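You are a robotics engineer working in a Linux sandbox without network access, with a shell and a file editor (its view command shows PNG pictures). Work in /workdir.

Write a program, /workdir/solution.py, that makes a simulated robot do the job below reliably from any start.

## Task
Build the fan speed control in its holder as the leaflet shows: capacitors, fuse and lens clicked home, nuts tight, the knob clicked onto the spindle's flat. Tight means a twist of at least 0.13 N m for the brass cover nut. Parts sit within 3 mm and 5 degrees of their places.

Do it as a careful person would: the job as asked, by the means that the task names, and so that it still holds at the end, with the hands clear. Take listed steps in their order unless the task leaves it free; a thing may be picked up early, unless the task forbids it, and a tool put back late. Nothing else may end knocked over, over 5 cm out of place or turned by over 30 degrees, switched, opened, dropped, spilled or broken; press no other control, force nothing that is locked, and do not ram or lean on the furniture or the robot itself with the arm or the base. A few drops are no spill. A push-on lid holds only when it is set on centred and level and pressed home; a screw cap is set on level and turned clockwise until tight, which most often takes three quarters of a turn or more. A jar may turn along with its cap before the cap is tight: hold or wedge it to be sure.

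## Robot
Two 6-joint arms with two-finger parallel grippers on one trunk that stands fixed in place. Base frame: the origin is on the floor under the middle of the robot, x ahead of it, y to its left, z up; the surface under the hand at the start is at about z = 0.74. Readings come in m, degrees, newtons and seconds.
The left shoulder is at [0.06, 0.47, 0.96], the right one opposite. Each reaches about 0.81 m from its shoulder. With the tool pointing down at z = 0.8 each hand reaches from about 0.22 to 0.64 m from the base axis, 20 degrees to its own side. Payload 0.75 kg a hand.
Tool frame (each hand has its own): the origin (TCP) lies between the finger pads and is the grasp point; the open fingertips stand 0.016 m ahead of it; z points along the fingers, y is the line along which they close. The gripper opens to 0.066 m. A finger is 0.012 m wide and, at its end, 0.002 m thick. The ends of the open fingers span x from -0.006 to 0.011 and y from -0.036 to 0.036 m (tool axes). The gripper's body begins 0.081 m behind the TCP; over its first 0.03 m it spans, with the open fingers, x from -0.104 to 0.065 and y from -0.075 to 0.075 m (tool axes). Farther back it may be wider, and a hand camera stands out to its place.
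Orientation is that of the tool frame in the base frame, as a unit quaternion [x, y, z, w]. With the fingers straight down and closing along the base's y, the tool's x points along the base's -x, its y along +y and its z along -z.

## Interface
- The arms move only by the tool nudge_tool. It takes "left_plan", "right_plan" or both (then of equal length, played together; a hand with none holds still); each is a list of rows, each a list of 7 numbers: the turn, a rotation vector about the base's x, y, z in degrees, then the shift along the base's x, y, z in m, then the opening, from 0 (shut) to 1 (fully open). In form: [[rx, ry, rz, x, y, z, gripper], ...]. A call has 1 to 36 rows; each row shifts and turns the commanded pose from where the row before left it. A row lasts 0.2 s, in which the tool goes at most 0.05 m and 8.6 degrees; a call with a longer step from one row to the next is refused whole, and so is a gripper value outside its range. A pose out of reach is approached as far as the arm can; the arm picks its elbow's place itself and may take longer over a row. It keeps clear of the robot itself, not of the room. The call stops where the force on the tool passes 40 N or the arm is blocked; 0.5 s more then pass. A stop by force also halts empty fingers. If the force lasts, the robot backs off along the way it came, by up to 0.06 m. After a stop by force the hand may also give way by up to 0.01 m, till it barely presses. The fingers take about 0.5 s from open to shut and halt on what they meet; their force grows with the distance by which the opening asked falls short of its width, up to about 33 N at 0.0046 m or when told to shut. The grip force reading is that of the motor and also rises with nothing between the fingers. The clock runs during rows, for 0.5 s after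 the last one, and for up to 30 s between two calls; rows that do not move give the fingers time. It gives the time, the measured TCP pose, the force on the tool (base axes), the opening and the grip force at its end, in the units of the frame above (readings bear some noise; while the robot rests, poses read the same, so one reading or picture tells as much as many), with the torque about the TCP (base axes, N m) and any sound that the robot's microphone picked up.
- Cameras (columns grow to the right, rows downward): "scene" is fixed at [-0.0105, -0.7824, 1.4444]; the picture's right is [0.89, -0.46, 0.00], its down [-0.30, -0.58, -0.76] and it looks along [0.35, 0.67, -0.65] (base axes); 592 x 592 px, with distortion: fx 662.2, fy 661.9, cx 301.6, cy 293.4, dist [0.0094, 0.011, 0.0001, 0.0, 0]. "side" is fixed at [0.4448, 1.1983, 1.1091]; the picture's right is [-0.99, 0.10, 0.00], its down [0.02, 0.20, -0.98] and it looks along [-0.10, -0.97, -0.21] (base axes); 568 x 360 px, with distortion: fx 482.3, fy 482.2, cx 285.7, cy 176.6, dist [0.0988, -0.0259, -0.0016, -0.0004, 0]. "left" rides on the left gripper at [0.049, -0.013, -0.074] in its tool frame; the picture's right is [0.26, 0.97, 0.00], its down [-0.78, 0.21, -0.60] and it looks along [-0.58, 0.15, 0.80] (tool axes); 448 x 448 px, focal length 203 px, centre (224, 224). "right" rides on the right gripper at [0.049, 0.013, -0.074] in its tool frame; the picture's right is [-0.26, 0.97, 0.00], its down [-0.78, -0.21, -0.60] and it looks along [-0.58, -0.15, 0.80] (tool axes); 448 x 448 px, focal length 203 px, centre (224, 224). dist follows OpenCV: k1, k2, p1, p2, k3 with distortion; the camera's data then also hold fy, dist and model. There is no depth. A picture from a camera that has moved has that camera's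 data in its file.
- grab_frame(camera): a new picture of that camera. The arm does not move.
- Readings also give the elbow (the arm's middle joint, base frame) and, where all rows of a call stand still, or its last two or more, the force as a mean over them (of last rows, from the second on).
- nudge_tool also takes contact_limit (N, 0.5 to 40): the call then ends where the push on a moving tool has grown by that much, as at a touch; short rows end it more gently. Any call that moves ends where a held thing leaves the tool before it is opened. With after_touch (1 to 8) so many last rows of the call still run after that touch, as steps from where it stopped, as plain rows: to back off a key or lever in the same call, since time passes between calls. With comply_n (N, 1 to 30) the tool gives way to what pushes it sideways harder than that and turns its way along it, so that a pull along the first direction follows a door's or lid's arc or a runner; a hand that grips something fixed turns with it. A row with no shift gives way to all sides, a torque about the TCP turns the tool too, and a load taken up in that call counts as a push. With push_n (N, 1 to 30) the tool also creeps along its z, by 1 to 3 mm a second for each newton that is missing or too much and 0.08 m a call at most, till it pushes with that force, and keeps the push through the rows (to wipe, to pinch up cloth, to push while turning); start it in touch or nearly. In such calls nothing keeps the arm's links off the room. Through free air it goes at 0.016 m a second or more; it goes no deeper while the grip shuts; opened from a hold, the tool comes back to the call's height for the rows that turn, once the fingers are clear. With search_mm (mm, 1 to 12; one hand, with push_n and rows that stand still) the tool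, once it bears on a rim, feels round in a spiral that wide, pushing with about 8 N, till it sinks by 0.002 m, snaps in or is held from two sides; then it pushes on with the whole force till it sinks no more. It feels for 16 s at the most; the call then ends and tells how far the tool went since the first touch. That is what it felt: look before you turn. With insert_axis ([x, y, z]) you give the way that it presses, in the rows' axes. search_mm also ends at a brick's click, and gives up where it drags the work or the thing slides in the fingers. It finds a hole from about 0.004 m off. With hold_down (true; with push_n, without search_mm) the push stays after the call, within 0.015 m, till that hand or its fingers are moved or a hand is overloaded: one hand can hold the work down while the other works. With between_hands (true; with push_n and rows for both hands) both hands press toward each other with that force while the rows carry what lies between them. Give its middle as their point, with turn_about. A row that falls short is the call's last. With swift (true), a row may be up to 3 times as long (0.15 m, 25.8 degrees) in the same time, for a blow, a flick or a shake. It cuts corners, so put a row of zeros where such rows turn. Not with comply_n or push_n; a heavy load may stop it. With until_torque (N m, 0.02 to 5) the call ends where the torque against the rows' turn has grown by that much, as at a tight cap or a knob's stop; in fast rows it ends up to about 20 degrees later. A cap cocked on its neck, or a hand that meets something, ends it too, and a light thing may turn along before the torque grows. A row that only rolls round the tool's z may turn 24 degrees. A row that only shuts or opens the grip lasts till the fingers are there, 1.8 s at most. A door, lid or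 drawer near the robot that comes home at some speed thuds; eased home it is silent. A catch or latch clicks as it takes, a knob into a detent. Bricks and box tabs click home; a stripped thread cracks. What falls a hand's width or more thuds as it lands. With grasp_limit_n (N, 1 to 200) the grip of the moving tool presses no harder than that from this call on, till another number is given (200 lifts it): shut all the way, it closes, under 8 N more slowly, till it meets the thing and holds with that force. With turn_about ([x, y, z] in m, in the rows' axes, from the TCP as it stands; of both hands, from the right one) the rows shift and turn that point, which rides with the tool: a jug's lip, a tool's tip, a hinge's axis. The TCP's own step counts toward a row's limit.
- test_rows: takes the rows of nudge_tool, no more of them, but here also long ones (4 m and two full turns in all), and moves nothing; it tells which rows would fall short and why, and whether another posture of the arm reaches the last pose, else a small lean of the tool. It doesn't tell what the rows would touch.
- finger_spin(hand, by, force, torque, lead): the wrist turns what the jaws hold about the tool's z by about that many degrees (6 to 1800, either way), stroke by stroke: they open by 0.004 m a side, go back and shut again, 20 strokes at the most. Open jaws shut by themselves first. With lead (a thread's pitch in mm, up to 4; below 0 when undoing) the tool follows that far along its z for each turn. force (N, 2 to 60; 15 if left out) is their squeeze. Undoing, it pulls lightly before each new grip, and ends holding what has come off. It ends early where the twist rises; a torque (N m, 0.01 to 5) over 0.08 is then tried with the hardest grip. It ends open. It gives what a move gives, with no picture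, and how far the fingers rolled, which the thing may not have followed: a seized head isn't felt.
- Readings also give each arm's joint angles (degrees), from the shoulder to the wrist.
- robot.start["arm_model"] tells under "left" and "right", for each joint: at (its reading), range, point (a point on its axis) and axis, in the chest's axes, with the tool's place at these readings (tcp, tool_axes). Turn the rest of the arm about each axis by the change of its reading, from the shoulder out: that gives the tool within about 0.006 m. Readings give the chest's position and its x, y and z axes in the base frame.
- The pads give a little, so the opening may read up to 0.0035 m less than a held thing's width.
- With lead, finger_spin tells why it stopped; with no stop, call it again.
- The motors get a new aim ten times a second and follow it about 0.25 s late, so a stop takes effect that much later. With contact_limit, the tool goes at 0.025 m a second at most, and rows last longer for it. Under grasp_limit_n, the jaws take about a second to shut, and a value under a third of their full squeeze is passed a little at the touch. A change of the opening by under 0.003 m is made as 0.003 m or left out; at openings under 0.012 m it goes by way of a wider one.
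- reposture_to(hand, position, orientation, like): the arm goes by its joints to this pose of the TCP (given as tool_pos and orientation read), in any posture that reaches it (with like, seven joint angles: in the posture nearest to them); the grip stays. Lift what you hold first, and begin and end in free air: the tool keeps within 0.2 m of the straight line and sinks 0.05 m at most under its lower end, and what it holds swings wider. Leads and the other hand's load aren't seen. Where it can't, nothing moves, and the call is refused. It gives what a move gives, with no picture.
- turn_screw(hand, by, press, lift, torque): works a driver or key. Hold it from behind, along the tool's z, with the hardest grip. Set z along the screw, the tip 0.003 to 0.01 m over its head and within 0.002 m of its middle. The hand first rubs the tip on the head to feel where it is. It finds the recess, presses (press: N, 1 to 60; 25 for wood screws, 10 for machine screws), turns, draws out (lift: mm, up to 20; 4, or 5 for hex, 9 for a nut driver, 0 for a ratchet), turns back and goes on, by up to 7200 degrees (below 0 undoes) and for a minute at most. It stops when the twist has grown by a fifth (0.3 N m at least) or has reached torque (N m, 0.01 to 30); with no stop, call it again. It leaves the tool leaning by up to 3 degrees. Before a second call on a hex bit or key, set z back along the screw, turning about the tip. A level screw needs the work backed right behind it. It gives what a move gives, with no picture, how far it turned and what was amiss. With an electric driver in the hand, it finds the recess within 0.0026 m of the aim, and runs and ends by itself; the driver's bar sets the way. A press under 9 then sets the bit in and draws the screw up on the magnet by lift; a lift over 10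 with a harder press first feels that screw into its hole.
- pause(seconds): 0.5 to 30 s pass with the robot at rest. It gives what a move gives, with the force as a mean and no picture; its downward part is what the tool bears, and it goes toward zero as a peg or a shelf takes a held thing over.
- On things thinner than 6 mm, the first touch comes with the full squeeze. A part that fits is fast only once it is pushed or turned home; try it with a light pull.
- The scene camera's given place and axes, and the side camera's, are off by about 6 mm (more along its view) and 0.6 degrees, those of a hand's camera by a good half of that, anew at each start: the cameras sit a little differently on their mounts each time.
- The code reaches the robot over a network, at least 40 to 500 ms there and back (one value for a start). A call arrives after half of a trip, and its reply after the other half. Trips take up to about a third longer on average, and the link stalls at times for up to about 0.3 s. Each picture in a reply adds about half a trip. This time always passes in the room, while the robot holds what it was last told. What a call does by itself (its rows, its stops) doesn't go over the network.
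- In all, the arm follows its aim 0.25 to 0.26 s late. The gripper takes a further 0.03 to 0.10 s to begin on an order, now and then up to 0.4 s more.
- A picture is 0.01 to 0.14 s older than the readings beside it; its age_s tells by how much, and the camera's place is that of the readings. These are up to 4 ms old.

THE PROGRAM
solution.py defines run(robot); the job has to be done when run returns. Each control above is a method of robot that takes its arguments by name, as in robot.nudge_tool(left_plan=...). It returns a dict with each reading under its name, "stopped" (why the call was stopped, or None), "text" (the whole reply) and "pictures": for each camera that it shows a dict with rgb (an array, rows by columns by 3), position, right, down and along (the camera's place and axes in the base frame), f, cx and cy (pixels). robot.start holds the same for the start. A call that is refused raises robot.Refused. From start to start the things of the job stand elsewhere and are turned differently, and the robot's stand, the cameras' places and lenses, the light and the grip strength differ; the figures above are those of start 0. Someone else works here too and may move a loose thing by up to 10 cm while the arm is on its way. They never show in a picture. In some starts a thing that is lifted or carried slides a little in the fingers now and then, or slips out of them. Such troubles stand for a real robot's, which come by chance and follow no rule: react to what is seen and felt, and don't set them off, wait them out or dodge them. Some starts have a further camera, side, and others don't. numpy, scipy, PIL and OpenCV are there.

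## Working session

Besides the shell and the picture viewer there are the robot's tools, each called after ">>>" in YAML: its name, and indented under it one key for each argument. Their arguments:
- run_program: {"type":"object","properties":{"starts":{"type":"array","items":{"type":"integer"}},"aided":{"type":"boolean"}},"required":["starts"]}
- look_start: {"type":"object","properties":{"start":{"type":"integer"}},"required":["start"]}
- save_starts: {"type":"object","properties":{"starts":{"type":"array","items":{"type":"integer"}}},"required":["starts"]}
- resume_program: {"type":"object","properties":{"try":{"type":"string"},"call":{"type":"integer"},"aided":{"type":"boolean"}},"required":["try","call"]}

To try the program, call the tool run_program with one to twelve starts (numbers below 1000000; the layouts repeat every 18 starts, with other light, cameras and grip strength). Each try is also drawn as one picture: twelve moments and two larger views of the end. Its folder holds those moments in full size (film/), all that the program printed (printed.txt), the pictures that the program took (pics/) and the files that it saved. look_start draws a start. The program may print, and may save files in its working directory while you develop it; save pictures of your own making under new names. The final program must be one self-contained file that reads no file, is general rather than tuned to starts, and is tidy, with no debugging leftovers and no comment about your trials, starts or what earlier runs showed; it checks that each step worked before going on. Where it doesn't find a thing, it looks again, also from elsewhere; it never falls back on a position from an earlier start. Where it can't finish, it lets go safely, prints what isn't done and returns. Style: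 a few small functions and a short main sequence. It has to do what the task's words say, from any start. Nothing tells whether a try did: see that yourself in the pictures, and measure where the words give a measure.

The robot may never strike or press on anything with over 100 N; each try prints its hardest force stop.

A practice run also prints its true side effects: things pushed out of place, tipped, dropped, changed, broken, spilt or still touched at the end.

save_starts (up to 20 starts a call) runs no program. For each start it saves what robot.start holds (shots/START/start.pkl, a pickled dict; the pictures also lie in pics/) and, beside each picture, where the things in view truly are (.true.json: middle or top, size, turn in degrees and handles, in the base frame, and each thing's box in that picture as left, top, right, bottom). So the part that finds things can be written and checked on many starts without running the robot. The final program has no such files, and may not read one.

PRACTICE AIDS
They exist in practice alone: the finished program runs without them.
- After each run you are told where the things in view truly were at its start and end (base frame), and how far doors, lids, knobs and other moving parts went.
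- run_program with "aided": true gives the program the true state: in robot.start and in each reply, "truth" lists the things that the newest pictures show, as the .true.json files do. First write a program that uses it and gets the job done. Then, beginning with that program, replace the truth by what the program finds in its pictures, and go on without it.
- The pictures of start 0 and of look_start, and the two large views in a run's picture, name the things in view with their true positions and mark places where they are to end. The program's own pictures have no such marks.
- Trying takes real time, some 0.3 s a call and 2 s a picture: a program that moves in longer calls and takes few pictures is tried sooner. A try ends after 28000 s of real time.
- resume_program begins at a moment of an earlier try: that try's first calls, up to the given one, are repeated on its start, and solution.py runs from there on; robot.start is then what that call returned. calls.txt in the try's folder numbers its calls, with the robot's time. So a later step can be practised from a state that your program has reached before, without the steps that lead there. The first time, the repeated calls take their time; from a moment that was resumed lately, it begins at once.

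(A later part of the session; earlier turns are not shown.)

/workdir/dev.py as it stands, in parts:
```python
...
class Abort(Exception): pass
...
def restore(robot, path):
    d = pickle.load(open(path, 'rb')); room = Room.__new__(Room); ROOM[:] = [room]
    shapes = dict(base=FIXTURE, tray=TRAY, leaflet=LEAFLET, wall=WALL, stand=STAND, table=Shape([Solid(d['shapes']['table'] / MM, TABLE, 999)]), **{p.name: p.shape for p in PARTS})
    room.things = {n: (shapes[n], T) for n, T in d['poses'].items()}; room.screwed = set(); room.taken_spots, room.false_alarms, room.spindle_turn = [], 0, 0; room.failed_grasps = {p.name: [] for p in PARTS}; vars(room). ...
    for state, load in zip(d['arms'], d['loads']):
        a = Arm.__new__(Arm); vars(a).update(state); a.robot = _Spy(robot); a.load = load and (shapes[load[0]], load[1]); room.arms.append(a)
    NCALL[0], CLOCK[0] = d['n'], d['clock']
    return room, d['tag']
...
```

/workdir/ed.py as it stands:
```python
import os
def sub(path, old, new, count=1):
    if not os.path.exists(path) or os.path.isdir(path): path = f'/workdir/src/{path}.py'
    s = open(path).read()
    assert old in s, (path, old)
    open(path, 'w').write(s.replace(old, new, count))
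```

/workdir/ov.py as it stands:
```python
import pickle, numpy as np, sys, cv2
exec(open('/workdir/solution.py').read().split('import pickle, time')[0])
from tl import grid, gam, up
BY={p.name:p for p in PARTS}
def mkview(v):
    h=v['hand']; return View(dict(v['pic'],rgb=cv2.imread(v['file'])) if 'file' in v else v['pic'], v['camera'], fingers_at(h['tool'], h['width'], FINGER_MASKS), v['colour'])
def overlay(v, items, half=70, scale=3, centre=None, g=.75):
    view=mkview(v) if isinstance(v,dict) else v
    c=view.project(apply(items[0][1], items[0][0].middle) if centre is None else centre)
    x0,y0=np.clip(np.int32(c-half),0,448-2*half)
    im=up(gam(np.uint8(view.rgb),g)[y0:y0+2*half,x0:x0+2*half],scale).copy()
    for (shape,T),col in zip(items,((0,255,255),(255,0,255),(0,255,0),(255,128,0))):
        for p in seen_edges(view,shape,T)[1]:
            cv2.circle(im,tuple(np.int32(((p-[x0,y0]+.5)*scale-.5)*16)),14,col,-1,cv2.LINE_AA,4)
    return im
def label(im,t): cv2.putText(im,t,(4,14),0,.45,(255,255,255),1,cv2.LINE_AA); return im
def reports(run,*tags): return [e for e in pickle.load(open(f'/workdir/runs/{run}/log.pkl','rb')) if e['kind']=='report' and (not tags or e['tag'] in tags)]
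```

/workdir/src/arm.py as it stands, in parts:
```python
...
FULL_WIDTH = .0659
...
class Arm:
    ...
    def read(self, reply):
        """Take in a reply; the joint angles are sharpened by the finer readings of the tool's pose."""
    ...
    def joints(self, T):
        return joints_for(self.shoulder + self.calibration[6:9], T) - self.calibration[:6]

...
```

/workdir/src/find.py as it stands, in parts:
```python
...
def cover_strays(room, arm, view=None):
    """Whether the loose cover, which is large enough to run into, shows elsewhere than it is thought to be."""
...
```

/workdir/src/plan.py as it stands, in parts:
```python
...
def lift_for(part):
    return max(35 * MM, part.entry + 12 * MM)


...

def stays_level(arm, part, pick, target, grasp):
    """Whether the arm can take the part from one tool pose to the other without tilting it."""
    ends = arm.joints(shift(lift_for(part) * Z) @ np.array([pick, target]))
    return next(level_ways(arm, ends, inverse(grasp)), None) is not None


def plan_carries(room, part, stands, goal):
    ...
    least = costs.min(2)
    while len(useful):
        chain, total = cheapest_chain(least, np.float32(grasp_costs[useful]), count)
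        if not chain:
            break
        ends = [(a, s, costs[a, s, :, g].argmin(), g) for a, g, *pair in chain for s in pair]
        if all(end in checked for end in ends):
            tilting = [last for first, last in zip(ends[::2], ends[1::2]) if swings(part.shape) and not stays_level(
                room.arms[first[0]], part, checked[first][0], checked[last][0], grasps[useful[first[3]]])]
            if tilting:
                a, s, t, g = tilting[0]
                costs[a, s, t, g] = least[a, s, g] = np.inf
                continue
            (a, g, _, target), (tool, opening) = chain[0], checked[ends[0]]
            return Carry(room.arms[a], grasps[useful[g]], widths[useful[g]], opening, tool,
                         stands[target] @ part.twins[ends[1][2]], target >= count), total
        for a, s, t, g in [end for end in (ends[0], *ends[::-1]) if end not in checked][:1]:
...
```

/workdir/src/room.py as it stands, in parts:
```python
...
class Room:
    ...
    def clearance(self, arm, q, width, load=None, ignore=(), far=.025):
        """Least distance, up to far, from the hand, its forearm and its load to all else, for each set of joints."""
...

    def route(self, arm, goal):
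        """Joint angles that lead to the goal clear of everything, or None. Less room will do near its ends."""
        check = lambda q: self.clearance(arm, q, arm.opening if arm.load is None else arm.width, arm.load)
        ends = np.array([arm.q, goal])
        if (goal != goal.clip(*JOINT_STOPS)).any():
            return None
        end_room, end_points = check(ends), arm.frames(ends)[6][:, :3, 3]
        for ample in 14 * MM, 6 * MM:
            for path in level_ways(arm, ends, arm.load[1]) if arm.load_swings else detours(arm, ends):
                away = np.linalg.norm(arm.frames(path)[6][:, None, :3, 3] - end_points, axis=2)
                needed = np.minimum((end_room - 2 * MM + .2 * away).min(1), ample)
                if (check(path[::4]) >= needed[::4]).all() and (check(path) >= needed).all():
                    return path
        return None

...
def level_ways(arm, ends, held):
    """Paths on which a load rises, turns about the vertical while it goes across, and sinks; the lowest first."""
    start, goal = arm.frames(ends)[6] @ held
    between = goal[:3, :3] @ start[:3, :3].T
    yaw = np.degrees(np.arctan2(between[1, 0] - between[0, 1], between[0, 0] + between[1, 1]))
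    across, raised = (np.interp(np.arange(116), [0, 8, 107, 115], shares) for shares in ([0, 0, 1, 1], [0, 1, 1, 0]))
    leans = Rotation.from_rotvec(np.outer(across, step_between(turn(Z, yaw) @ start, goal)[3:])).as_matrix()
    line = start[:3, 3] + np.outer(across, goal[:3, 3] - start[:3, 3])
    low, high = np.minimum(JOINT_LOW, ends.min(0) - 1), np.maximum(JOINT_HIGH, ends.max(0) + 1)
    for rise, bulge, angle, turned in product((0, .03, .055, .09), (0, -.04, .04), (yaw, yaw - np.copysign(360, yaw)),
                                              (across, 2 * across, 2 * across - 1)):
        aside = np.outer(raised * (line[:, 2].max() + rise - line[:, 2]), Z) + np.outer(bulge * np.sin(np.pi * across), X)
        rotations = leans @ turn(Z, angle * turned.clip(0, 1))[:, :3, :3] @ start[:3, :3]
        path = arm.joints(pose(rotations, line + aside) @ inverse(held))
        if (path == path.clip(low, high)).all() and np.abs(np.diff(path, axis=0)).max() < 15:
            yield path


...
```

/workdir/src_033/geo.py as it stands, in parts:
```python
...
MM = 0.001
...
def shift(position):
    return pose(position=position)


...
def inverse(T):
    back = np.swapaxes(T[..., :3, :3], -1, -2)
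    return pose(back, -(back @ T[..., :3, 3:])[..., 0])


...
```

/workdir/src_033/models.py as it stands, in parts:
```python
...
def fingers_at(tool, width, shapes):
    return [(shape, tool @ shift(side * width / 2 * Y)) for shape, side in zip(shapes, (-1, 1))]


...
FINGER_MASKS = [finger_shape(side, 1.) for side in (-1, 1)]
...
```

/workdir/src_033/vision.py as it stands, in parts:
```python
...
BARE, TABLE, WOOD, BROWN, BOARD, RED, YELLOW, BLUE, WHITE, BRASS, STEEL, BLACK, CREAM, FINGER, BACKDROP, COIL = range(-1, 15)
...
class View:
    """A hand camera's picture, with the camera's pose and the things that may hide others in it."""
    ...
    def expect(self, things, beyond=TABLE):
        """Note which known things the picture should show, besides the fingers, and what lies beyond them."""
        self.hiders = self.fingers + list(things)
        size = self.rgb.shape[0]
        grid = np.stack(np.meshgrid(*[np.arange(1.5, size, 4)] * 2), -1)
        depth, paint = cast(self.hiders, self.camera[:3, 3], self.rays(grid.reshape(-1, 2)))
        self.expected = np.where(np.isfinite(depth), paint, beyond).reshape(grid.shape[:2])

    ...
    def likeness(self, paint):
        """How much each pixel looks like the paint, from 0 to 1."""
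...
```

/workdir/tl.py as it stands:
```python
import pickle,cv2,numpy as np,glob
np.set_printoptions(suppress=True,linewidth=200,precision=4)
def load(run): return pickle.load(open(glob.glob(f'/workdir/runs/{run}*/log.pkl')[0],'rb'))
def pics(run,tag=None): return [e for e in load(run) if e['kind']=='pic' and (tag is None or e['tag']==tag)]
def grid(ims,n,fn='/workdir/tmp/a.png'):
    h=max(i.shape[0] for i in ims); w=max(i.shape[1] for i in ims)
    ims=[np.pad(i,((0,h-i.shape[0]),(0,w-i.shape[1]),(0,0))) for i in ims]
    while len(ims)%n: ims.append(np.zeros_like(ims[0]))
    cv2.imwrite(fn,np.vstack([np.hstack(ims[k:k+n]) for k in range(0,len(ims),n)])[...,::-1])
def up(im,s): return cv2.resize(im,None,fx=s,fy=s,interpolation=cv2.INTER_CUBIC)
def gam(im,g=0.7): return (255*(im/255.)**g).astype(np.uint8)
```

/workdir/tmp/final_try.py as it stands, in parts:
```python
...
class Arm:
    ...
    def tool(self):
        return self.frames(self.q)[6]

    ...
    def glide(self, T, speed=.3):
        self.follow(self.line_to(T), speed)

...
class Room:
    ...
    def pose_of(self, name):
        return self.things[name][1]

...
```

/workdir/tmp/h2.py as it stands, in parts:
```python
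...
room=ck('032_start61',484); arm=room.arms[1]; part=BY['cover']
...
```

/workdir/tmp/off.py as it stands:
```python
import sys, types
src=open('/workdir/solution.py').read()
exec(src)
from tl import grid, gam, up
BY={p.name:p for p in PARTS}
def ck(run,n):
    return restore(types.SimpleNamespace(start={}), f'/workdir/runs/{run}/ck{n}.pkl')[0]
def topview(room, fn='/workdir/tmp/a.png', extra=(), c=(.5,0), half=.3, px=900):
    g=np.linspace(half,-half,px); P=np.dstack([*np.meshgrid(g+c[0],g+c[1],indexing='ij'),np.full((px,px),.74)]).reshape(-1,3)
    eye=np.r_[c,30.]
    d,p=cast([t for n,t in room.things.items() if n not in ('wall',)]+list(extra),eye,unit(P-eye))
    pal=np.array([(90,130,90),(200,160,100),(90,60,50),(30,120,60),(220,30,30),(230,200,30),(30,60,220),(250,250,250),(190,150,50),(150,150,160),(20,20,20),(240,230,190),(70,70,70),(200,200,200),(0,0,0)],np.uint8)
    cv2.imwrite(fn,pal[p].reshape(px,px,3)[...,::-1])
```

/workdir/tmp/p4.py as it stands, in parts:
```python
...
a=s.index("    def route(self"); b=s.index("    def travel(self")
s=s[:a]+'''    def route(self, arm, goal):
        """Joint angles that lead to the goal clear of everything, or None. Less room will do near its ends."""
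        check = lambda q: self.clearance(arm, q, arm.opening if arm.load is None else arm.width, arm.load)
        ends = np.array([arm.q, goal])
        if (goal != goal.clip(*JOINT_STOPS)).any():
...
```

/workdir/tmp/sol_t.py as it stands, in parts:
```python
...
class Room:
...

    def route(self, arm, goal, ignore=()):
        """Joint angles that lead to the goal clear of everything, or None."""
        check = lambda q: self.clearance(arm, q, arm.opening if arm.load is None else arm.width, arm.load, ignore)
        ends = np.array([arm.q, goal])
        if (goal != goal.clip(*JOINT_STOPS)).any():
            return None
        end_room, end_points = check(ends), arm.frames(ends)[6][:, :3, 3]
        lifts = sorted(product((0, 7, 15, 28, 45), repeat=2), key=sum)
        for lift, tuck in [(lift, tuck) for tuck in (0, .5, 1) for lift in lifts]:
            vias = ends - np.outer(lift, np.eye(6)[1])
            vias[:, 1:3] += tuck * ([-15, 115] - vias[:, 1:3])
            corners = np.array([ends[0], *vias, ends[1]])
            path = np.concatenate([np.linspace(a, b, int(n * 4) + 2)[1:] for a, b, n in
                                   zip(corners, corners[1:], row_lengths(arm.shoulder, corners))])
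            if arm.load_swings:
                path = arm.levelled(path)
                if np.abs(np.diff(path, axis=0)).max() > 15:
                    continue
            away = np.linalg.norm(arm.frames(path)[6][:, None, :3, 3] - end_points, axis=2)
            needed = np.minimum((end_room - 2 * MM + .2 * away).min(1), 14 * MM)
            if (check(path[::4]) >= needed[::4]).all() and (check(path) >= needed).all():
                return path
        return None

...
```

```bash
cd /workdir; head -30 src/geo.py; cat > tmp/e1.py <<'E'
from ed import sub
sub('room', '''    def route(self, arm, goal):
        """Joint angles that lead to the goal clear of everything, or None. Less room will do near its ends."""
        check = lambda q: self.clearance(arm, q, arm.opening if arm.load is None else arm.width, arm.load)
''', '''    def route(self, arm, goal, ignore=()):
        """Joint angles that lead to the goal clear of everything, or None. Less room will do near its ends."""
        check = lambda q: self.clearance(arm, q, arm.opening if arm.load is None else arm.width, arm.load, ignore)
''')
sub('room', '''    for rise, bulge, angle, turned in product((0, .03, .055, .09), (0, -.04, .04), (yaw, yaw - np.copysign(360, yaw)),
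                                              (across, 2 * across, 2 * across - 1)):
''', '''    for rise, bulge, angle, turned in product((0, .03, .055, .09), (0, -.04, .04, -.08),
                                              (yaw, yaw - np.copysign(360, yaw)), (across, 2 * across, 2 * across - 1)):
''')
sub('plan', '''def stays_level(arm, part, pick, target, grasp):
    """Whether the arm can take the part from one tool pose to the other without tilting it."""
    ends = arm.joints(shift(lift_for(part) * Z) @ np.array([pick, target]))
    return next(level_ways(arm, ends, inverse(grasp)), None) is not None
''', '''def stays_level(room, arm, part, pick, target, grasp):
    """Whether the arm has a free way to take the part from one tool pose to the other without tilting it."""
    loaded = copy(arm)
    loaded.q, goal = arm.joints(shift(np.outer([0, 12 * MM], Z) + lift_for(part) * Z) @ np.array([pick, target]))
    loaded.load, loaded.width = (part.shape, inverse(grasp)), FULL_WIDTH
    return room.route(loaded, goal, [part.name]) is not None
''')
sub('plan', '''                room.arms[first[0]], part, checked''', '''                room, room.arms[first[0]], part, checked''')
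E
PYTHONPATH=. ./py tmp/e1.py; grep -n "^import\|^from" src/*.py
```

```text
"""Builds the fan speed control in its holder: capacitors, fuse, contact disc, spindle, spring, cover, nuts, lens, knob.

Both arms are first calibrated by looking at the base with their hand cameras. Each part is found by fitting a model
of it to pictures, is carried to its place (by way of the table where no one grasp serves), is felt home with short
strokes, and is checked by its click, by pictures or by the twist that it takes. A step that fails is begun anew.
"""

from collections import namedtuple
from contextlib import contextmanager, suppress
from functools import cached_property
from itertools import islice, product

import numpy as np
import cv2
from scipy.optimize import least_squares
from scipy.spatial import ConvexHull
from scipy.spatial.transform import Rotation

MM = 0.001
X, Y, Z = np.eye(3)


# ---------------------------------------------------------------- poses (4 x 4, single or stacked)

def unit(v):
    return v / np.maximum(np.linalg.norm(v, axis=-1, keepdims=True), 1e-12)


def pose(rotation=np.eye(3), position=np.zeros(3)):
    rotation, position = np.asarray(rotation, float), np.asarray(position, float)
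src/geo.py:8:from collections import namedtuple
src/geo.py:9:from contextlib import contextmanager, suppress
src/geo.py:10:from functools import cached_property
src/geo.py:11:from itertools import islice, product
src/geo.py:13:import numpy as np
src/geo.py:14:import cv2
src/geo.py:15:from scipy.optimize import least_squares
src/geo.py:16:from scipy.spatial import ConvexHull
src/geo.py:17:from scipy.spatial.transform import Rotation
```

```bash
cd /workdir; sed -i 's/^from functools import cached_property/from copy import copy\nfrom functools import cached_property/' src/geo.py; ./mk dev.py; time ./py tmp/t4.py $(cd runs; ls -d 033_start* 032_start* | grep -v start89) 2>&1 | cut -c1-260
```

```text
2296 solution.py
start55 3s l [h-12 t53 top]>[h-10 t53 top] h98 in171 q2>57 q4>13 dq5
start56 2s l [h-3 t45 top]>[h1 t45 top] h98 in171 q2>51 q4>22 dq4
start59 3s l [h-112 t0 low]>[h-45 t0 low] h35 in36 q2>72 q4>55 dq1 | r [h-45 t0 low]>[h-1 t0 low] h98 in36 q2>57 q4>71 dq1
start60 3s l [h-53 t0 low]>[h-15 t0 low] h35 in36 q2>58 q4>67 dq1 | r [h-15 t7 top]>[h1 t7 top] h98 in33 q2>63 q4>70 dq1
start61 3s l [h-84 t0 low]>[h-0 t0 top] h35 in27 q2>51 q4>63 dq1 | r [h10 t45 top]>[h10 t45 top] h98 in36 q2>53 q4>44 dq1
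start65 3s l [h-43 t0 low]>[h-0 t0 top] h37 in39 q2>65 q4>64 dq1 | r [h-0 t23 top]>[h-0 t23 top] h98 in39 q2>46 q4>62 dq1
start66 3s l [h-6 t23 top]>[h-0 t23 top] h36 in36 q2>63 q4>42 dq1 | r [h-0 t23 top]>[h-0 t23 top] h98 in36 q2>47 q4>64 dq1
start67 4s l [h-112 t23 top]>[h-0 t23 top] h35 in33 q2>33 q4>47 dq5 | r [h-0 t38 top]>[h1 t38 top] h98 in42 q2>53 q4>53 dq1
start68 3s l [h-79 t0 low]>[h-0 t0 top] h36 in36 q2>55 q4>62 dq1 | r [h-0 t23 top]>[h-1 t23 top] h98 in36 q2>64 q4>54 dq1
start69 2s l [h-51 t38 top]>[h-29 t38 top] h98 in96 q2>54 q4>19 dq9
start70 3s l [h-87 t0 low]>[h-0 t0 top] h36 in42 q2>71 q4>59 dq2 | r [h-0 t23 top]>[h0 t23 top] h98 in42 q2>41 q4>63 dq1
start71 3s l [h169 t8 top]>[h-0 t7 top] h35 in36 q2>39 q4>73 dq1 | r [h-0 t23 top]>[h-1 t23 top] h98 in36 q2>54 q4>58 dq1
start72 2s l [h79 t38 top]>[h-30 t38 top] h98 in153 q2>48 q4>50 dq2
start73 3s l [h-12 t53 top]>[h-10 t53 top] h98 in169 q2>56 q4>12 dq5
start75 2s r [h37 t37 top]>[h0 t38 top] h98 in123 q2>48 q4>41 dq1
start76 2s l [h55 t38 top]>[h0 t38 top] h98 in165 q2>56 q4>60 dq1
start79 3s l [h11 t0 low]>[h-0 t0 top] h35 in27 q2>52 q4>63 dq1 | r [h10 t45 top]>[h10 t45 top] h98 in36 q2>53 q4>44 dq1
start80 3s l [h-1 t0 low]>[h-0 t0 top] h36 in36 q2>68 q4>53 dq1 | r [h-0 t7 top]>[h-0 t7 top] h98 in36 q2>61 q4>64 dq1
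start81 2s l [h-59 t22 top]>[h75 t22 top] h34 in57 q2>28 q4>61 dq2 | l [h-105 t38 top]>[h0 t38 top] h98 in24 q2>48 q4>42 dq4
start82 3s l [h-15 t0 top]>[h30 t0 top] h34 in63 q2>60 q4>72 dq0 | r [h30 t38 top]>[h-0 t38 top] h98 in63 q2>59 q4>39 dq1
start85 4s l [h-111 t23 top]>[h-0 t23 top] h35 in33 q2>31 q4>47 dq5 | r [h-0 t38 top]>[h1 t38 top] h98 in42 q2>54 q4>53 dq1
start97 4s l [h-105 t0 low]>[h-0 t0 top] h36 in27 q2>51 q4>63 dq3 | r [h10 t45 top]>[h10 t45 top] h98 in36 q2>53 q4>44 dq1
start99 2s l [h-60 t22 top]>[h75 t22 top] h34 in57 q2>28 q4>60 dq2 | l [h-105 t38 top]>[h0 t38 top] h98 in24 q2>49 q4>41 dq4
real	1m7.537s
user	1m5.851s
sys	0m1.648s
```

```bash
cd /workdir; grep -n "CK\|SETBACK\|carry\|real" runs/033_start89/printed.txt | cut -c1-150 | head -30; grep -h "^real" runs/033_*/printed.txt; cat mk; cat mkfinal.py
```

```text
15:  162 CK 86 known
19:  213 carry blue capacitor right 33.6 h-22 t10 top h165 t23 top False
34:  286 carry blue capacitor right 33.6 h-15 t45 low h-1 t45 top True
54:  358 CK 145 done blue capacitor
56:  371 carry yellow capacitor left 20.9 h-35 t38 top h-0 t53 low False
65:  434 SETBACK the left hand comes down on something
66:  434 CK 166 setback
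70:  444 SETBACK the left hand comes down on something
71:  444 CK 170 setback
77:  520 carry yellow capacitor right 20.9 h61 t37 top h-0 t52 low False
86:  563 SETBACK the fingers missed the yellow capacitor
87:  563 CK 210 setback
90:  585 carry yellow capacitor left 20.9 h59 t38 top h-0 t52 low False
99:  625 SETBACK the fingers missed the yellow capacitor
100:  625 CK 228 setback
102:  640 carry yellow capacitor left 20.9 h61 t37 top h-0 t52 low False
111:  679 SETBACK the fingers missed the yellow capacitor
112:  679 CK 245 setback
115:  694 carry yellow capacitor left 20.9 h60 t37 top h-0 t52 low False
118:  709 SETBACK the yellow capacitor is not where it was
119:ABORT ('SETBACK', 1)
120:real 1155.0124509334564 cpu 180.561992732
real 3454.6834416389465 cpu 324.74826924
real 3809.0102586746216 cpu 242.971071297
real 3302.1136989593506 cpu 282.238586171
real 3415.722491502762 cpu 244.361244754
real 3870.502799987793 cpu 282.735673937
real 3411.012925863266 cpu 257.152068545
real 3704.7205278873444 cpu 237.367780426
real 3279.1464211940765 cpu 214.698531506
real 2605.1429102420807 cpu 208.205815753
real 1155.0124509334564 cpu 180.561992732
real 3907.5226044654846 cpu 253.038471319
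real 3799.3680901527405 cpu 233.64890548
#!/bin/bash
# mk extra... : src files in order + extras -> solution.py
cd /workdir; cat $(for f in $(cat order); do echo src/$f.py; done) "$@" > solution.py; python -m py_compile solution.py && wc -l solution.py
import re, ast, builtins, sys
out = sys.argv[1] if len(sys.argv) > 1 else 'solution.py'
text = ''.join(open(f'/workdir/src/{n}.py').read() for n in open('/workdir/order').read().split())
lines = [l for l in text.split('\n') if not re.match(r'\s*((if fit|for view in views): )?(report|checkpoint)\(', l)]
text = '\n'.join(lines)
assert not re.search(r'report\(|checkpoint|mmdeg|describe|truth|MOUNT0', text)
tree = ast.parse(text)
stored = {n.id for n in ast.walk(tree) if isinstance(n, ast.Name) and isinstance(n.ctx, ast.Store)} | {n.name for n in ast.walk(tree) if isinstance(n, (ast.FunctionDef, ast.ClassDef, ast.ExceptHandler))} | {n.arg for n in ast.walk(tree) if isinstance(n, ast.arg)} | {(a.asname or a.name) for n in ast.walk(tree) if isinstance(n, (ast.Import, ast.ImportFrom)) for a in n.names}
loaded = {n.id for n in ast.walk(tree) if isinstance(n, ast.Name) and isinstance(n.ctx, ast.Load)}
attrs = {n.attr for n in ast.walk(tree) if isinstance(n, ast.Attribute) and isinstance(n.ctx, ast.Load)}
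print('undefined', loaded - stored - set(dir(builtins)))
print('unused', sorted(n for n in stored - loaded - attrs if n))
print('unused attrs', {n.attr for n in ast.walk(tree) if isinstance(n, ast.Attribute) and isinstance(n.ctx, ast.Store)} - attrs)
for f in ast.walk(tree):
    if isinstance(f, ast.FunctionDef):
        st = {n.id for n in ast.walk(f) if isinstance(n, ast.Name) and isinstance(n.ctx, ast.Store)} | {a.arg for a in f.args.args}
        ld = {n.id for n in ast.walk(f) if isinstance(n, ast.Name) and isinstance(n.ctx, ast.Load)}
        if st - ld - {'_', 'self'}: print('  in', f.name, st - ld - {'_', 'self'})
print('long lines', [(k + 1, len(l)) for k, l in enumerate(lines) if len(l) > 130])
open(out, 'w').write(text); print(len(lines), 'lines')
```

```bash
cd /workdir; cat > tmp/stop2.py <<'E'

_ckp = checkpoint
def checkpoint(room, *tag):
    _ckp(room, *tag)
    if tag == ('done', 'yellow capacitor'): raise Abort(tag)
E
./mk dev.py tmp/stop2.py
```

```text
2301 solution.py
```

>>> resume_program:
  try: "033_start89"
  call: 145

```text
start 89: the program ran to its end; ended at 711 s after 116 calls; force stops 0; side effects: none; picture: runs/034_start89/film.png
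truly, at the start (base frame, m): white contact disc middle [0.408, -0.097, 0.744], turned -116.0 degrees; wiper spindle middle [0.647, -0.306, 0.769], turned 74.0 degrees; pressure spring middle [0.453, -0.461, 0.748], turned 1.0 degrees; cream cover middle [0.504, 0.209, 0.763], turned 77.0 degrees; red film capacitor middle [0.53, -0.265, 0.757], turned 148.0 degrees; yellow film capacitor middle [0.467, -0.003, 0.746], turned -34.0 degrees; blue film capacitor middle [0.632, -0.373, 0.75], turned 68.0 degrees; porcelain fuse carrier middle [0.651, -0.432, 0.746], turned 6.0 degrees; brass cover nut middle [0.42, -0.188, 0.749], turned 101.0 degrees; brass cover nut middle [0.476, -0.084, 0.749], turned 33.0 degrees; red lamp lens middle [0.609, -0.477, 0.747], turned 128.0 degrees; black pointer knob middle [0.435, -0.286, 0.749], turned -45.0 degrees; speed control parts board middle [0.54, -0.335, 0.751], turned -90.0 degrees; speed control base middle [0.565, -0.07, 0.779], turned -90.0 degrees; speed control leaflet middle [0.722, -0.053, 0.887], turned -89.0 degrees
truly, at the end (base frame, m): white contact disc middle [0.408, -0.097, 0.744], turned -116.0 degrees; wiper spindle middle [0.647, -0.306, 0.769], turned 74.0 degrees; pressure spring middle [0.453, -0.461, 0.748], turned 1.0 degrees; cream cover middle [0.469, 0.141, 0.763], turned 84.0 degrees; red film capacitor middle [0.529, -0.265, 0.757], turned 148.0 degrees; yellow film capacitor middle [0.563, -0.029, 0.775], turned -90.0 degrees; blue film capacitor middle [0.592, -0.029, 0.776], turned 90.0 degrees; porcelain fuse carrier middle [0.651, -0.432, 0.746], turned 6.0 degrees; brass cover nut middle [0.422, -0.185, 0.749], turned 15.0 degrees; brass cover nut middle [0.476, -0.084, 0.749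], turned 33.0 degrees; red lamp lens middle [0.609, -0.477, 0.747], turned 128.0 degrees; black pointer knob middle [0.435, -0.286, 0.749], turned -45.0 degrees; speed control base middle [0.565, -0.07, 0.779], turned -90.0 degrees; speed control leaflet middle [0.722, -0.053, 0.887], turned -89.0 degrees; speed control parts board middle [0.54, -0.335, 0.751], turned -90.0 degrees
truly, parts that move: light switch rocker turns from -7 (shut) to 7 (open) degrees: 7 at the start, 7 to 7 on the way, 7 at the end
```

```bash
cd /workdir; cut -c1-150 runs/034_start89/printed.txt | grep -v "stroke\|^ *$" | head -70
```

```text
resumed /workdir/runs/033_start89/ck145.pkl
  358 CK 146 known
  358 CK 147 done blue capacitor
  372 inspect yellow capacitor 3 0.76 1.04
  372 carry yellow capacitor left 20.9 h-35 t38 top h-0 t53 low False
  401 approach yellow capacitor 0.77 [-0.22  0.16 -0.03 -0.   -0.    0.11]
Setback: the cover is not where it was.
  401 SETBACK the cover is not where it was
  401 CK 158 setback
  428 inspect yellow capacitor 3 0.7 0.94
  428 carry yellow capacitor right 29.8 h54 t15 low h-0 t15 low False
  450 approach yellow capacitor 0.79 [ 0.08  0.11 -0.06  0.01 -0.01 -0.05]
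Setback: the cover is not where it was.
  450 SETBACK the cover is not where it was
  450 CK 169 setback
  469 inspect cover 3 0.69 0.35
  497 inspect yellow capacitor 3 0.66 0.94
  497 carry yellow capacitor right 29.8 h54 t30 top h-0 t30 top False
  527 approach yellow capacitor 0.66 [-0.68  0.02 -0.01  0.    0.    0.42]
  539 gripped 29.0 29.8
  542 load yellow capacitor 1 [0.27 0.58 0.63] [ 0.67 -0.32  0.34  0.19 -0.   -0.14]
  571 put [-0.15  0.57  0.06  0.15  0.1  -0.1 ]
  586 inspect yellow capacitor 3 0.78 1.04
  586 carry yellow capacitor right 20.9 h89 t38 top h-0 t52 low False
  601 approach yellow capacitor 0.73 [-0.75  0.03 -0.07 -0.    0.    0.25]
  610 gripped 20.0 20.9
  612 load yellow capacitor 1 [0.45 0.53 0.55] [ 0.3  -0.3   0.16  0.16 -0.   -0.23]
  632 put [ 0.96 -0.5  -0.11 -0.32 -0.59 -0.58]
  650 inspect yellow capacitor 3 0.75 0.61
  650 neighbour contact disc 0.63 697.41 [-0.36  0.14  0.2  -0.   -0.    0.63]
  650 neighbour near nut 0.54 199.19 [-0.82  0.02  0.02 -0.    0.    0.52]
  650 carry yellow capacitor right 11.4 h89 t45 low h89 t45 top True
  655 approach yellow capacitor 0.73 [-0.43  0.24 -0.23  0.02  0.    0.32]
  670 gripped 11.1 11.4
  673 load yellow capacitor 1 [0.6  0.62 0.63] [ 0.31 -0.02  0.16 -0.1   0.   -0.07]
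  685 load yellow capacitor 0 [0.55 0.63 0.65] [-0. -0. -0. -0.  0. -0.]
  685 assembly 0.66 [-0.55  0.12 -0.52  0.   -0.01 -0.01]
  696 load yellow capacitor 0 [0.56 0.61 0.64] [-0. -0. -0. -0.  0. -0.]
  696 assembly 0.64 [-0.71  0.04 -0.37 -0.02  0.01  0.13]
  701 peck [0. 0.] [ 0.61  1.03  5.19  0.24  0.07 -0.13] [3.9 1.7 5.3]
  703 press 8 5.01 [-6.4 -3.5 11.4]
  705 SOUND ['heard: snap']
  705 press 15 0.01 [-0.9  0.4 13.1]
  711 CK 261 done yellow capacitor
ABORT ('done', 'yellow capacitor')
real 260.9601905345917 cpu 75.251101541
```

```bash
cd /workdir; cat runs/034_start89/calls.txt | sed -n 150,175p | cut -c1-150; ls runs/034_start89/pics | head -30
```

```text
150 360.9 s grab_frame
151 367.2 s nudge_tool
152 367.3 s grab_frame
153 371.8 s nudge_tool
154 371.8 s grab_frame
155 392.7 s nudge_tool
156 400.5 s nudge_tool
157 401.4 s nudge_tool
158 401.5 s grab_frame
159 401.7 s grab_frame
160 409.6 s nudge_tool
161 410.6 s nudge_tool
162 417.6 s nudge_tool
163 417.6 s grab_frame
164 422.8 s nudge_tool
165 422.8 s grab_frame
166 427.5 s nudge_tool
167 427.6 s grab_frame
168 450.0 s nudge_tool
169 450.0 s grab_frame
170 450.2 s grab_frame
171 452.1 s nudge_tool
172 456.5 s nudge_tool
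173 461.5 s nudge_tool
174 461.6 s grab_frame
175 464.4 s nudge_tool
177_right.json
177_right.png
178_right.json
178_right.png
179_right.json
179_right.png
181_right.json
181_right.png
183_right.json
183_right.png
185_right.json
185_right.png
190_left.json
190_left.png
191_left.json
191_left.png
196_right.json
196_right.png
198_right.json
198_right.png
200_right.json
200_right.png
203_right.json
203_right.png
204_right.json
204_right.png
208_left.json
208_left.png
210_left.json
210_left.png
```

```bash
cd /workdir; cat > tmp/c1.py <<'E'
exec(open('tmp/off.py').read())
import pickle
L=pickle.load(open('runs/034_start89/log.pkl','rb'))
ap=[e for e in L if e.get('tag')=='approach']
ims=[]
for e,n in zip(ap[:2],(158,169)):
    room=ck('034_start89',n); d=e['views'][0]
    arm=[a for a in room.arms if a.side==d['hand']['side']][0]
    pic=dict(d['pic'],rgb=cv2.imread(d['file']))
    view=View(pic,d['camera'],fingers_at(d['hand']['tool'],d['hand']['width'],FINGER_MASKS),d['colour'])
    view.expect([*room.things.values(), *room.loads], BACKDROP)
    table, cream = (view.likeness(paint)[1::4, 1::4] > .5 for paint in (TABLE, CREAM))
    wrong = (view.expected == TABLE) & cream | (view.expected == CREAM) & table
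    print(wrong.sum(), cv2.erode(np.uint8(wrong), np.ones((5, 5)), borderValue=0).sum(), d['hand']['tool'][:3,3])
    im=pic['rgb'].copy(); w=cv2.resize(np.uint8(wrong),(448,448),interpolation=0)>0; im2=im.copy(); im2[w]=(255,0,255)
    ims.append(np.c_['1',im,im2] if 0 else np.concatenate([im,im2],1))
cv2.imwrite('tmp/a.png',np.concatenate(ims)[...,::-1])
E
./py tmp/c1.py
```

```text
410 23 [ 0.4432 -0.0007  0.7915]
218 13 [ 0.466  -0.0282  0.8068]
```

View /workdir/tmp/a.png

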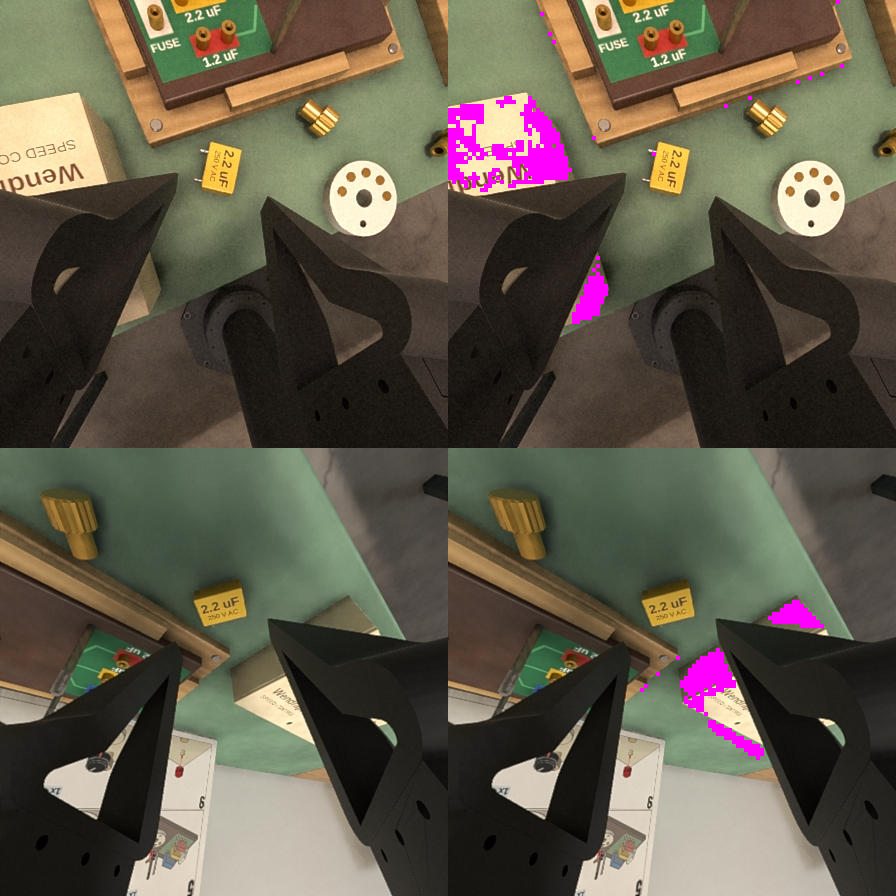

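```bash
cd /workdir; ls -t tmp/*.py | head -8; grep -l "CREAM" tmp/*.py | head; 
```

```text
tmp/c1.py
tmp/stop2.py
tmp/e1.py
tmp/t5.py
tmp/t4.py
tmp/e42.py
tmp/q5.py
tmp/q4.py
tmp/c1.py
tmp/e42.py
tmp/final_try.py
tmp/p5.py
tmp/q4.py
tmp/sh.py
tmp/sol_t.py
tmp/t6.py
tmp/t7.py
```

```bash
cd /workdir; cat tmp/q4.py; echo ------; cat tmp/q5.py
```

```text
exec(open('tmp/off.py').read())
import glob
from ov import mkview
def strays(view):
    table, cream = (view.likeness(p)[1::4,1::4] > .5 for p in (TABLE, CREAM))
    k=np.ones((5,5),np.uint8)
    return [int(cv2.erode(np.uint8(m),k,borderValue=0).sum()) for m in ((view.expected==TABLE)&cream,(view.expected==CREAM)&table)]
for run in sys.argv[1:]:
    run='runs/'+run
    L=pickle.load(open(run+'/log.pkl','rb'))
    n=[l.split()[2] for l in open(run+'/printed.txt') if 'CK' in l and 'known' in l][0]
    room=ck(run[5:],n); shapes={k:s for k,(s,T) in room.things.items()}; shapes.update({p.name:p.shape for p in PARTS}); out=[]; cnt=0
    for e in L:
        if e['kind']=='report' and e.get('part')=='cover': break
        if e['kind']=='report' and e['tag'] in ('approach','load'):
            v=mkview(e['views'][0]); v.expect([(shapes[k],T) for k,T in e['things'].items() if k in shapes]+[(shapes[e['part']],e['T'])],BACKDROP)
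            s=strays(v); cnt+=1
            if max(s)>0: out.append('%s@%d %s'%(e['tag'][:3],e['t'],s))
    print(run[5:],cnt,'; '.join(out),flush=True)
------
exec(open('tmp/off.py').read())
def report(*a,**k): pass
np.set_printoptions(suppress=True,precision=3,linewidth=200)
room=ck('033_start85',583); p=BY['cover']
L=pickle.load(open('runs/033_start85/log.pkl','rb'))
e=[e for e in L if e['kind']=='report' and e['tag']=='inspect' and e['part']=='cover'][0]
room.things['cover']=(p.shape,e['T'])
c=next_carry(room,p,room.pose_of('base')@p.place); a=c.arm
print(describe(c.pick),describe(c.target@c.grasp),c.target[:3,3])
a.q=a.joints(shift(lift_for(p)*Z)@c.pick); a.load=(p.shape,inverse(c.grasp)); a.width=c.width; del room.things['cover']
path=room.route(a,a.joints(shift(.025*Z)@c.target@c.grasp))
T=a.frames(path)[6]@a.load[1]
for q,t,g in list(zip(path,T,room.clearance(a,path,a.width,a.load)))[::5]: print(q.round(0),t[:3,3],'tilt %.1f gap %.0f'%(np.degrees(np.arccos(min(t[2,2],1))),g*1e3))
L=pickle.load(open('runs/032_start67/log.pkl','rb'))
for e in L:
    if 1412<e['t']<1440 and e['kind']=='move': print(round(e['t']), e['h'], e['T'][:3,3], e['T'][:3,2], e['F'], round(e['w']*1e3,1), e['q'].round(0))
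```

```bash
cd /workdir; sed -e 's/^    return \[int(cv2.erode.*/    w=np.float32((view.expected==TABLE)\&cream|(view.expected==CREAM)\&table); b=cv2.blur(w,(7,7),borderType=cv2.BORDER_CONSTANT); return [int(cv2.erode(np.uint8(w),k,borderValue=0).sum()),int((b>.7).sum()),int((b>.6).sum())]/' tmp/q4.py > tmp/q6.py; (cd runs; ls -d 033_* | head -6) | xargs ./py tmp/q6.py > tmp/o1.txt & (cd runs; ls -d 033_* | tail -6) | xargs ./py tmp/q6.py > tmp/o2.txt; wait; cat tmp/o1.txt tmp/o2.txt | cut -c1-400; sed -i 's/^    print(wrong.sum(), /    b=cv2.blur(np.float32(wrong),(7,7),borderType=cv2.BORDER_CONSTANT); print((b>.7).sum(),(b>.6).sum(),wrong.sum(), /' tmp/c1.py; ./py tmp/c1.py
```

```text
033_start72 38 
033_start73 40 
033_start75 34 
033_start76 34 
033_start79 42 
033_start80 38 
033_start81 36 
033_start82 34 
033_start85 44 
033_start89 12 app@403 [197, 420, 498]; loa@417 [41, 107, 142]; app@537 [1465, 1774, 1950]; app@599 [862, 1370, 1531]; app@653 [859, 1350, 1516]; app@708 [357, 1108, 1306]
033_start97 44 
033_start99 36 
102 183 410 23 [ 0.4432 -0.0007  0.7915]
59 95 218 13 [ 0.466  -0.0282  0.8068]
```

```bash
cd /workdir; cat > tmp/e2.py <<'E'
from ed import sub
sub('find', '''    return cv2.erode(np.uint8(wrong), np.ones((5, 5)), borderValue=0).sum() > 10
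''', '''    return (cv2.blur(np.float32(wrong), (7, 7), borderType=cv2.BORDER_CONSTANT) > .6).sum() > 30
''')
sub('find', '''    if cover_strays(room, arm, view):
        raise''', '''    arm.wary = cover_strays(room, arm, view)
    if arm.wary:
        raise''')
sub('find', '''    before = room.pose_of('cover')
    arm.glide(''', '''    before, arm.wary = room.pose_of('cover'), False
    arm.glide(''')
sub('work', '''    if arm.tool[2, 3] < .95 and cover_strays(room, arm):''', '''    if arm.wary or arm.tool[2, 3] < .95 and cover_strays(room, arm):''')
sub('arm', '''        self.opening, self.load, self.table_colour, self.heard = FULL_WIDTH, None, None, ''
''', '''        self.opening, self.load, self.table_colour, self.heard, self.wary = FULL_WIDTH, None, None, '', False
''')
E
PYTHONPATH=. ./py tmp/e2.py; sed -i 's/a = Arm.__new__(Arm); vars(a)/a = Arm.__new__(Arm); a.wary = False; vars(a)/' dev.py; ./py mkfinal.py tmp/final_try.py; awk 'length>125 {print FILENAME": "FNR": "length": "$0}' tmp/final_try.py | cut -c1-220
```

```text
undefined set()
unused ['_', '__init__']
unused attrs set()
long lines [(377, 141), (569, 131), (576, 142), (1434, 133), (1475, 141), (1479, 149), (1573, 131), (1919, 132)]
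2153 lines
tmp/final_try.py: 377: 141:             looks[side, rows] = np.maximum(looks[side, rows], (mine == paint) * like + backing * (1 - .8 * like) * np.where(mine < 0, 1, .7))
tmp/final_try.py: 470: 130: LEAFLET, ANY_LEAFLET = (Shape([Solid([(x, y, z) for y in (-half, half) for x, z in ((0, 0), (121, 0), (121, 295))], BACKDROP, 6)])
tmp/final_try.py: 569: 131:     return Part('fuse', solids, at(0, 71, 7), 2, [FLAT, turn(Y, 90), DOWN], grasps, 6, clicks=True, wiggle=.4, lines=pin_lines(22))
tmp/final_try.py: 576: 142:     return Part('contact disc', solids, at(0, -38, 0), 1, [UP], pinches((0, 0, 5), level_axes(range(0, 180, 10)), 56.2, (0, 2)), 10, wiggle=2)
tmp/final_try.py: 590: 126:     return Part('spindle', [Solid([(*point, z) for point in arc for z in (46.8, 58.5)], STEEL, .6)], at(0, -38, 1.3), 1, [UP],
tmp/final_try.py: 624: 128:     solids = [lathe([(15.7, 0), (15.7, 15), (13.7, 17.7)], BLACK, sides=32), block((3, 13.7), (-1.3, 1.3), (17.6, 17.9), WHITE)]
tmp/final_try.py: 1434: 133:     below = [thing for name, thing in room.things.items() if name in ('tray', 'base', 'contact disc', 'cover') and name != part.name]
tmp/final_try.py: 1475: 141:         peaks += [(score[i, j], *CHART[i, j], height) for i, j in np.argwhere((score == cv2.dilate(score, np.ones((7, 7)))) & (score > .02))]
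tmp/final_try.py: 1479: 149:         if near and len(found) < 4 and score > .35 * max(peaks)[0] and all(np.linalg.norm(np.subtract(place, other)[:2]) > .018 for other in places):
tmp/final_try.py: 1535: 129:     leans = pose(Rotation.from_rotvec(RANDOM.normal(size=(54, 3)) * [.5, .5, 0]).as_matrix(), place + 3 * MM * Z) @ shift(-place)
tmp/final_try.py: 1539: 126:         pointed = [max(fit.pose @ turn(Z, np.arange(0, 360, 8)), key=lambda T: line_evidence(views, part, T)) for fit in fits]
tmp/final_try.py: 1573: 131:     gaps = {name: shape.distance(apply(inverse(T), points)).min() for name, (shape, T) in room.things.items() if name != part.name}
tmp/final_try.py: 1578: 126:     return [other for name in beside(room, part, within) for other in PARTS if other.name == name and name not in room.fitted]
tmp/final_try.py: 1900: 127:     views += filter(None, [look_at(room, arm, apply(home, part.shape.middle), .125 + part.shape.radii.max() * .8, views, -.3)])
tmp/final_try.py: 1919: 132:     rough = best(shift(np.array(list(product((-2, 0, 2), (-2, 0, 2), [0]))) * MM) @ home, spread((2, 2, 1), (.3, .3, 3)), (7, 4, 2))
tmp/final_try.py: 2018: 126:     is_down = lambda: room.screwed.get(part.name, 0) > THREAD and off_place(room, part, room.pose_of(part.name))[1] < 2.5 * MM
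```

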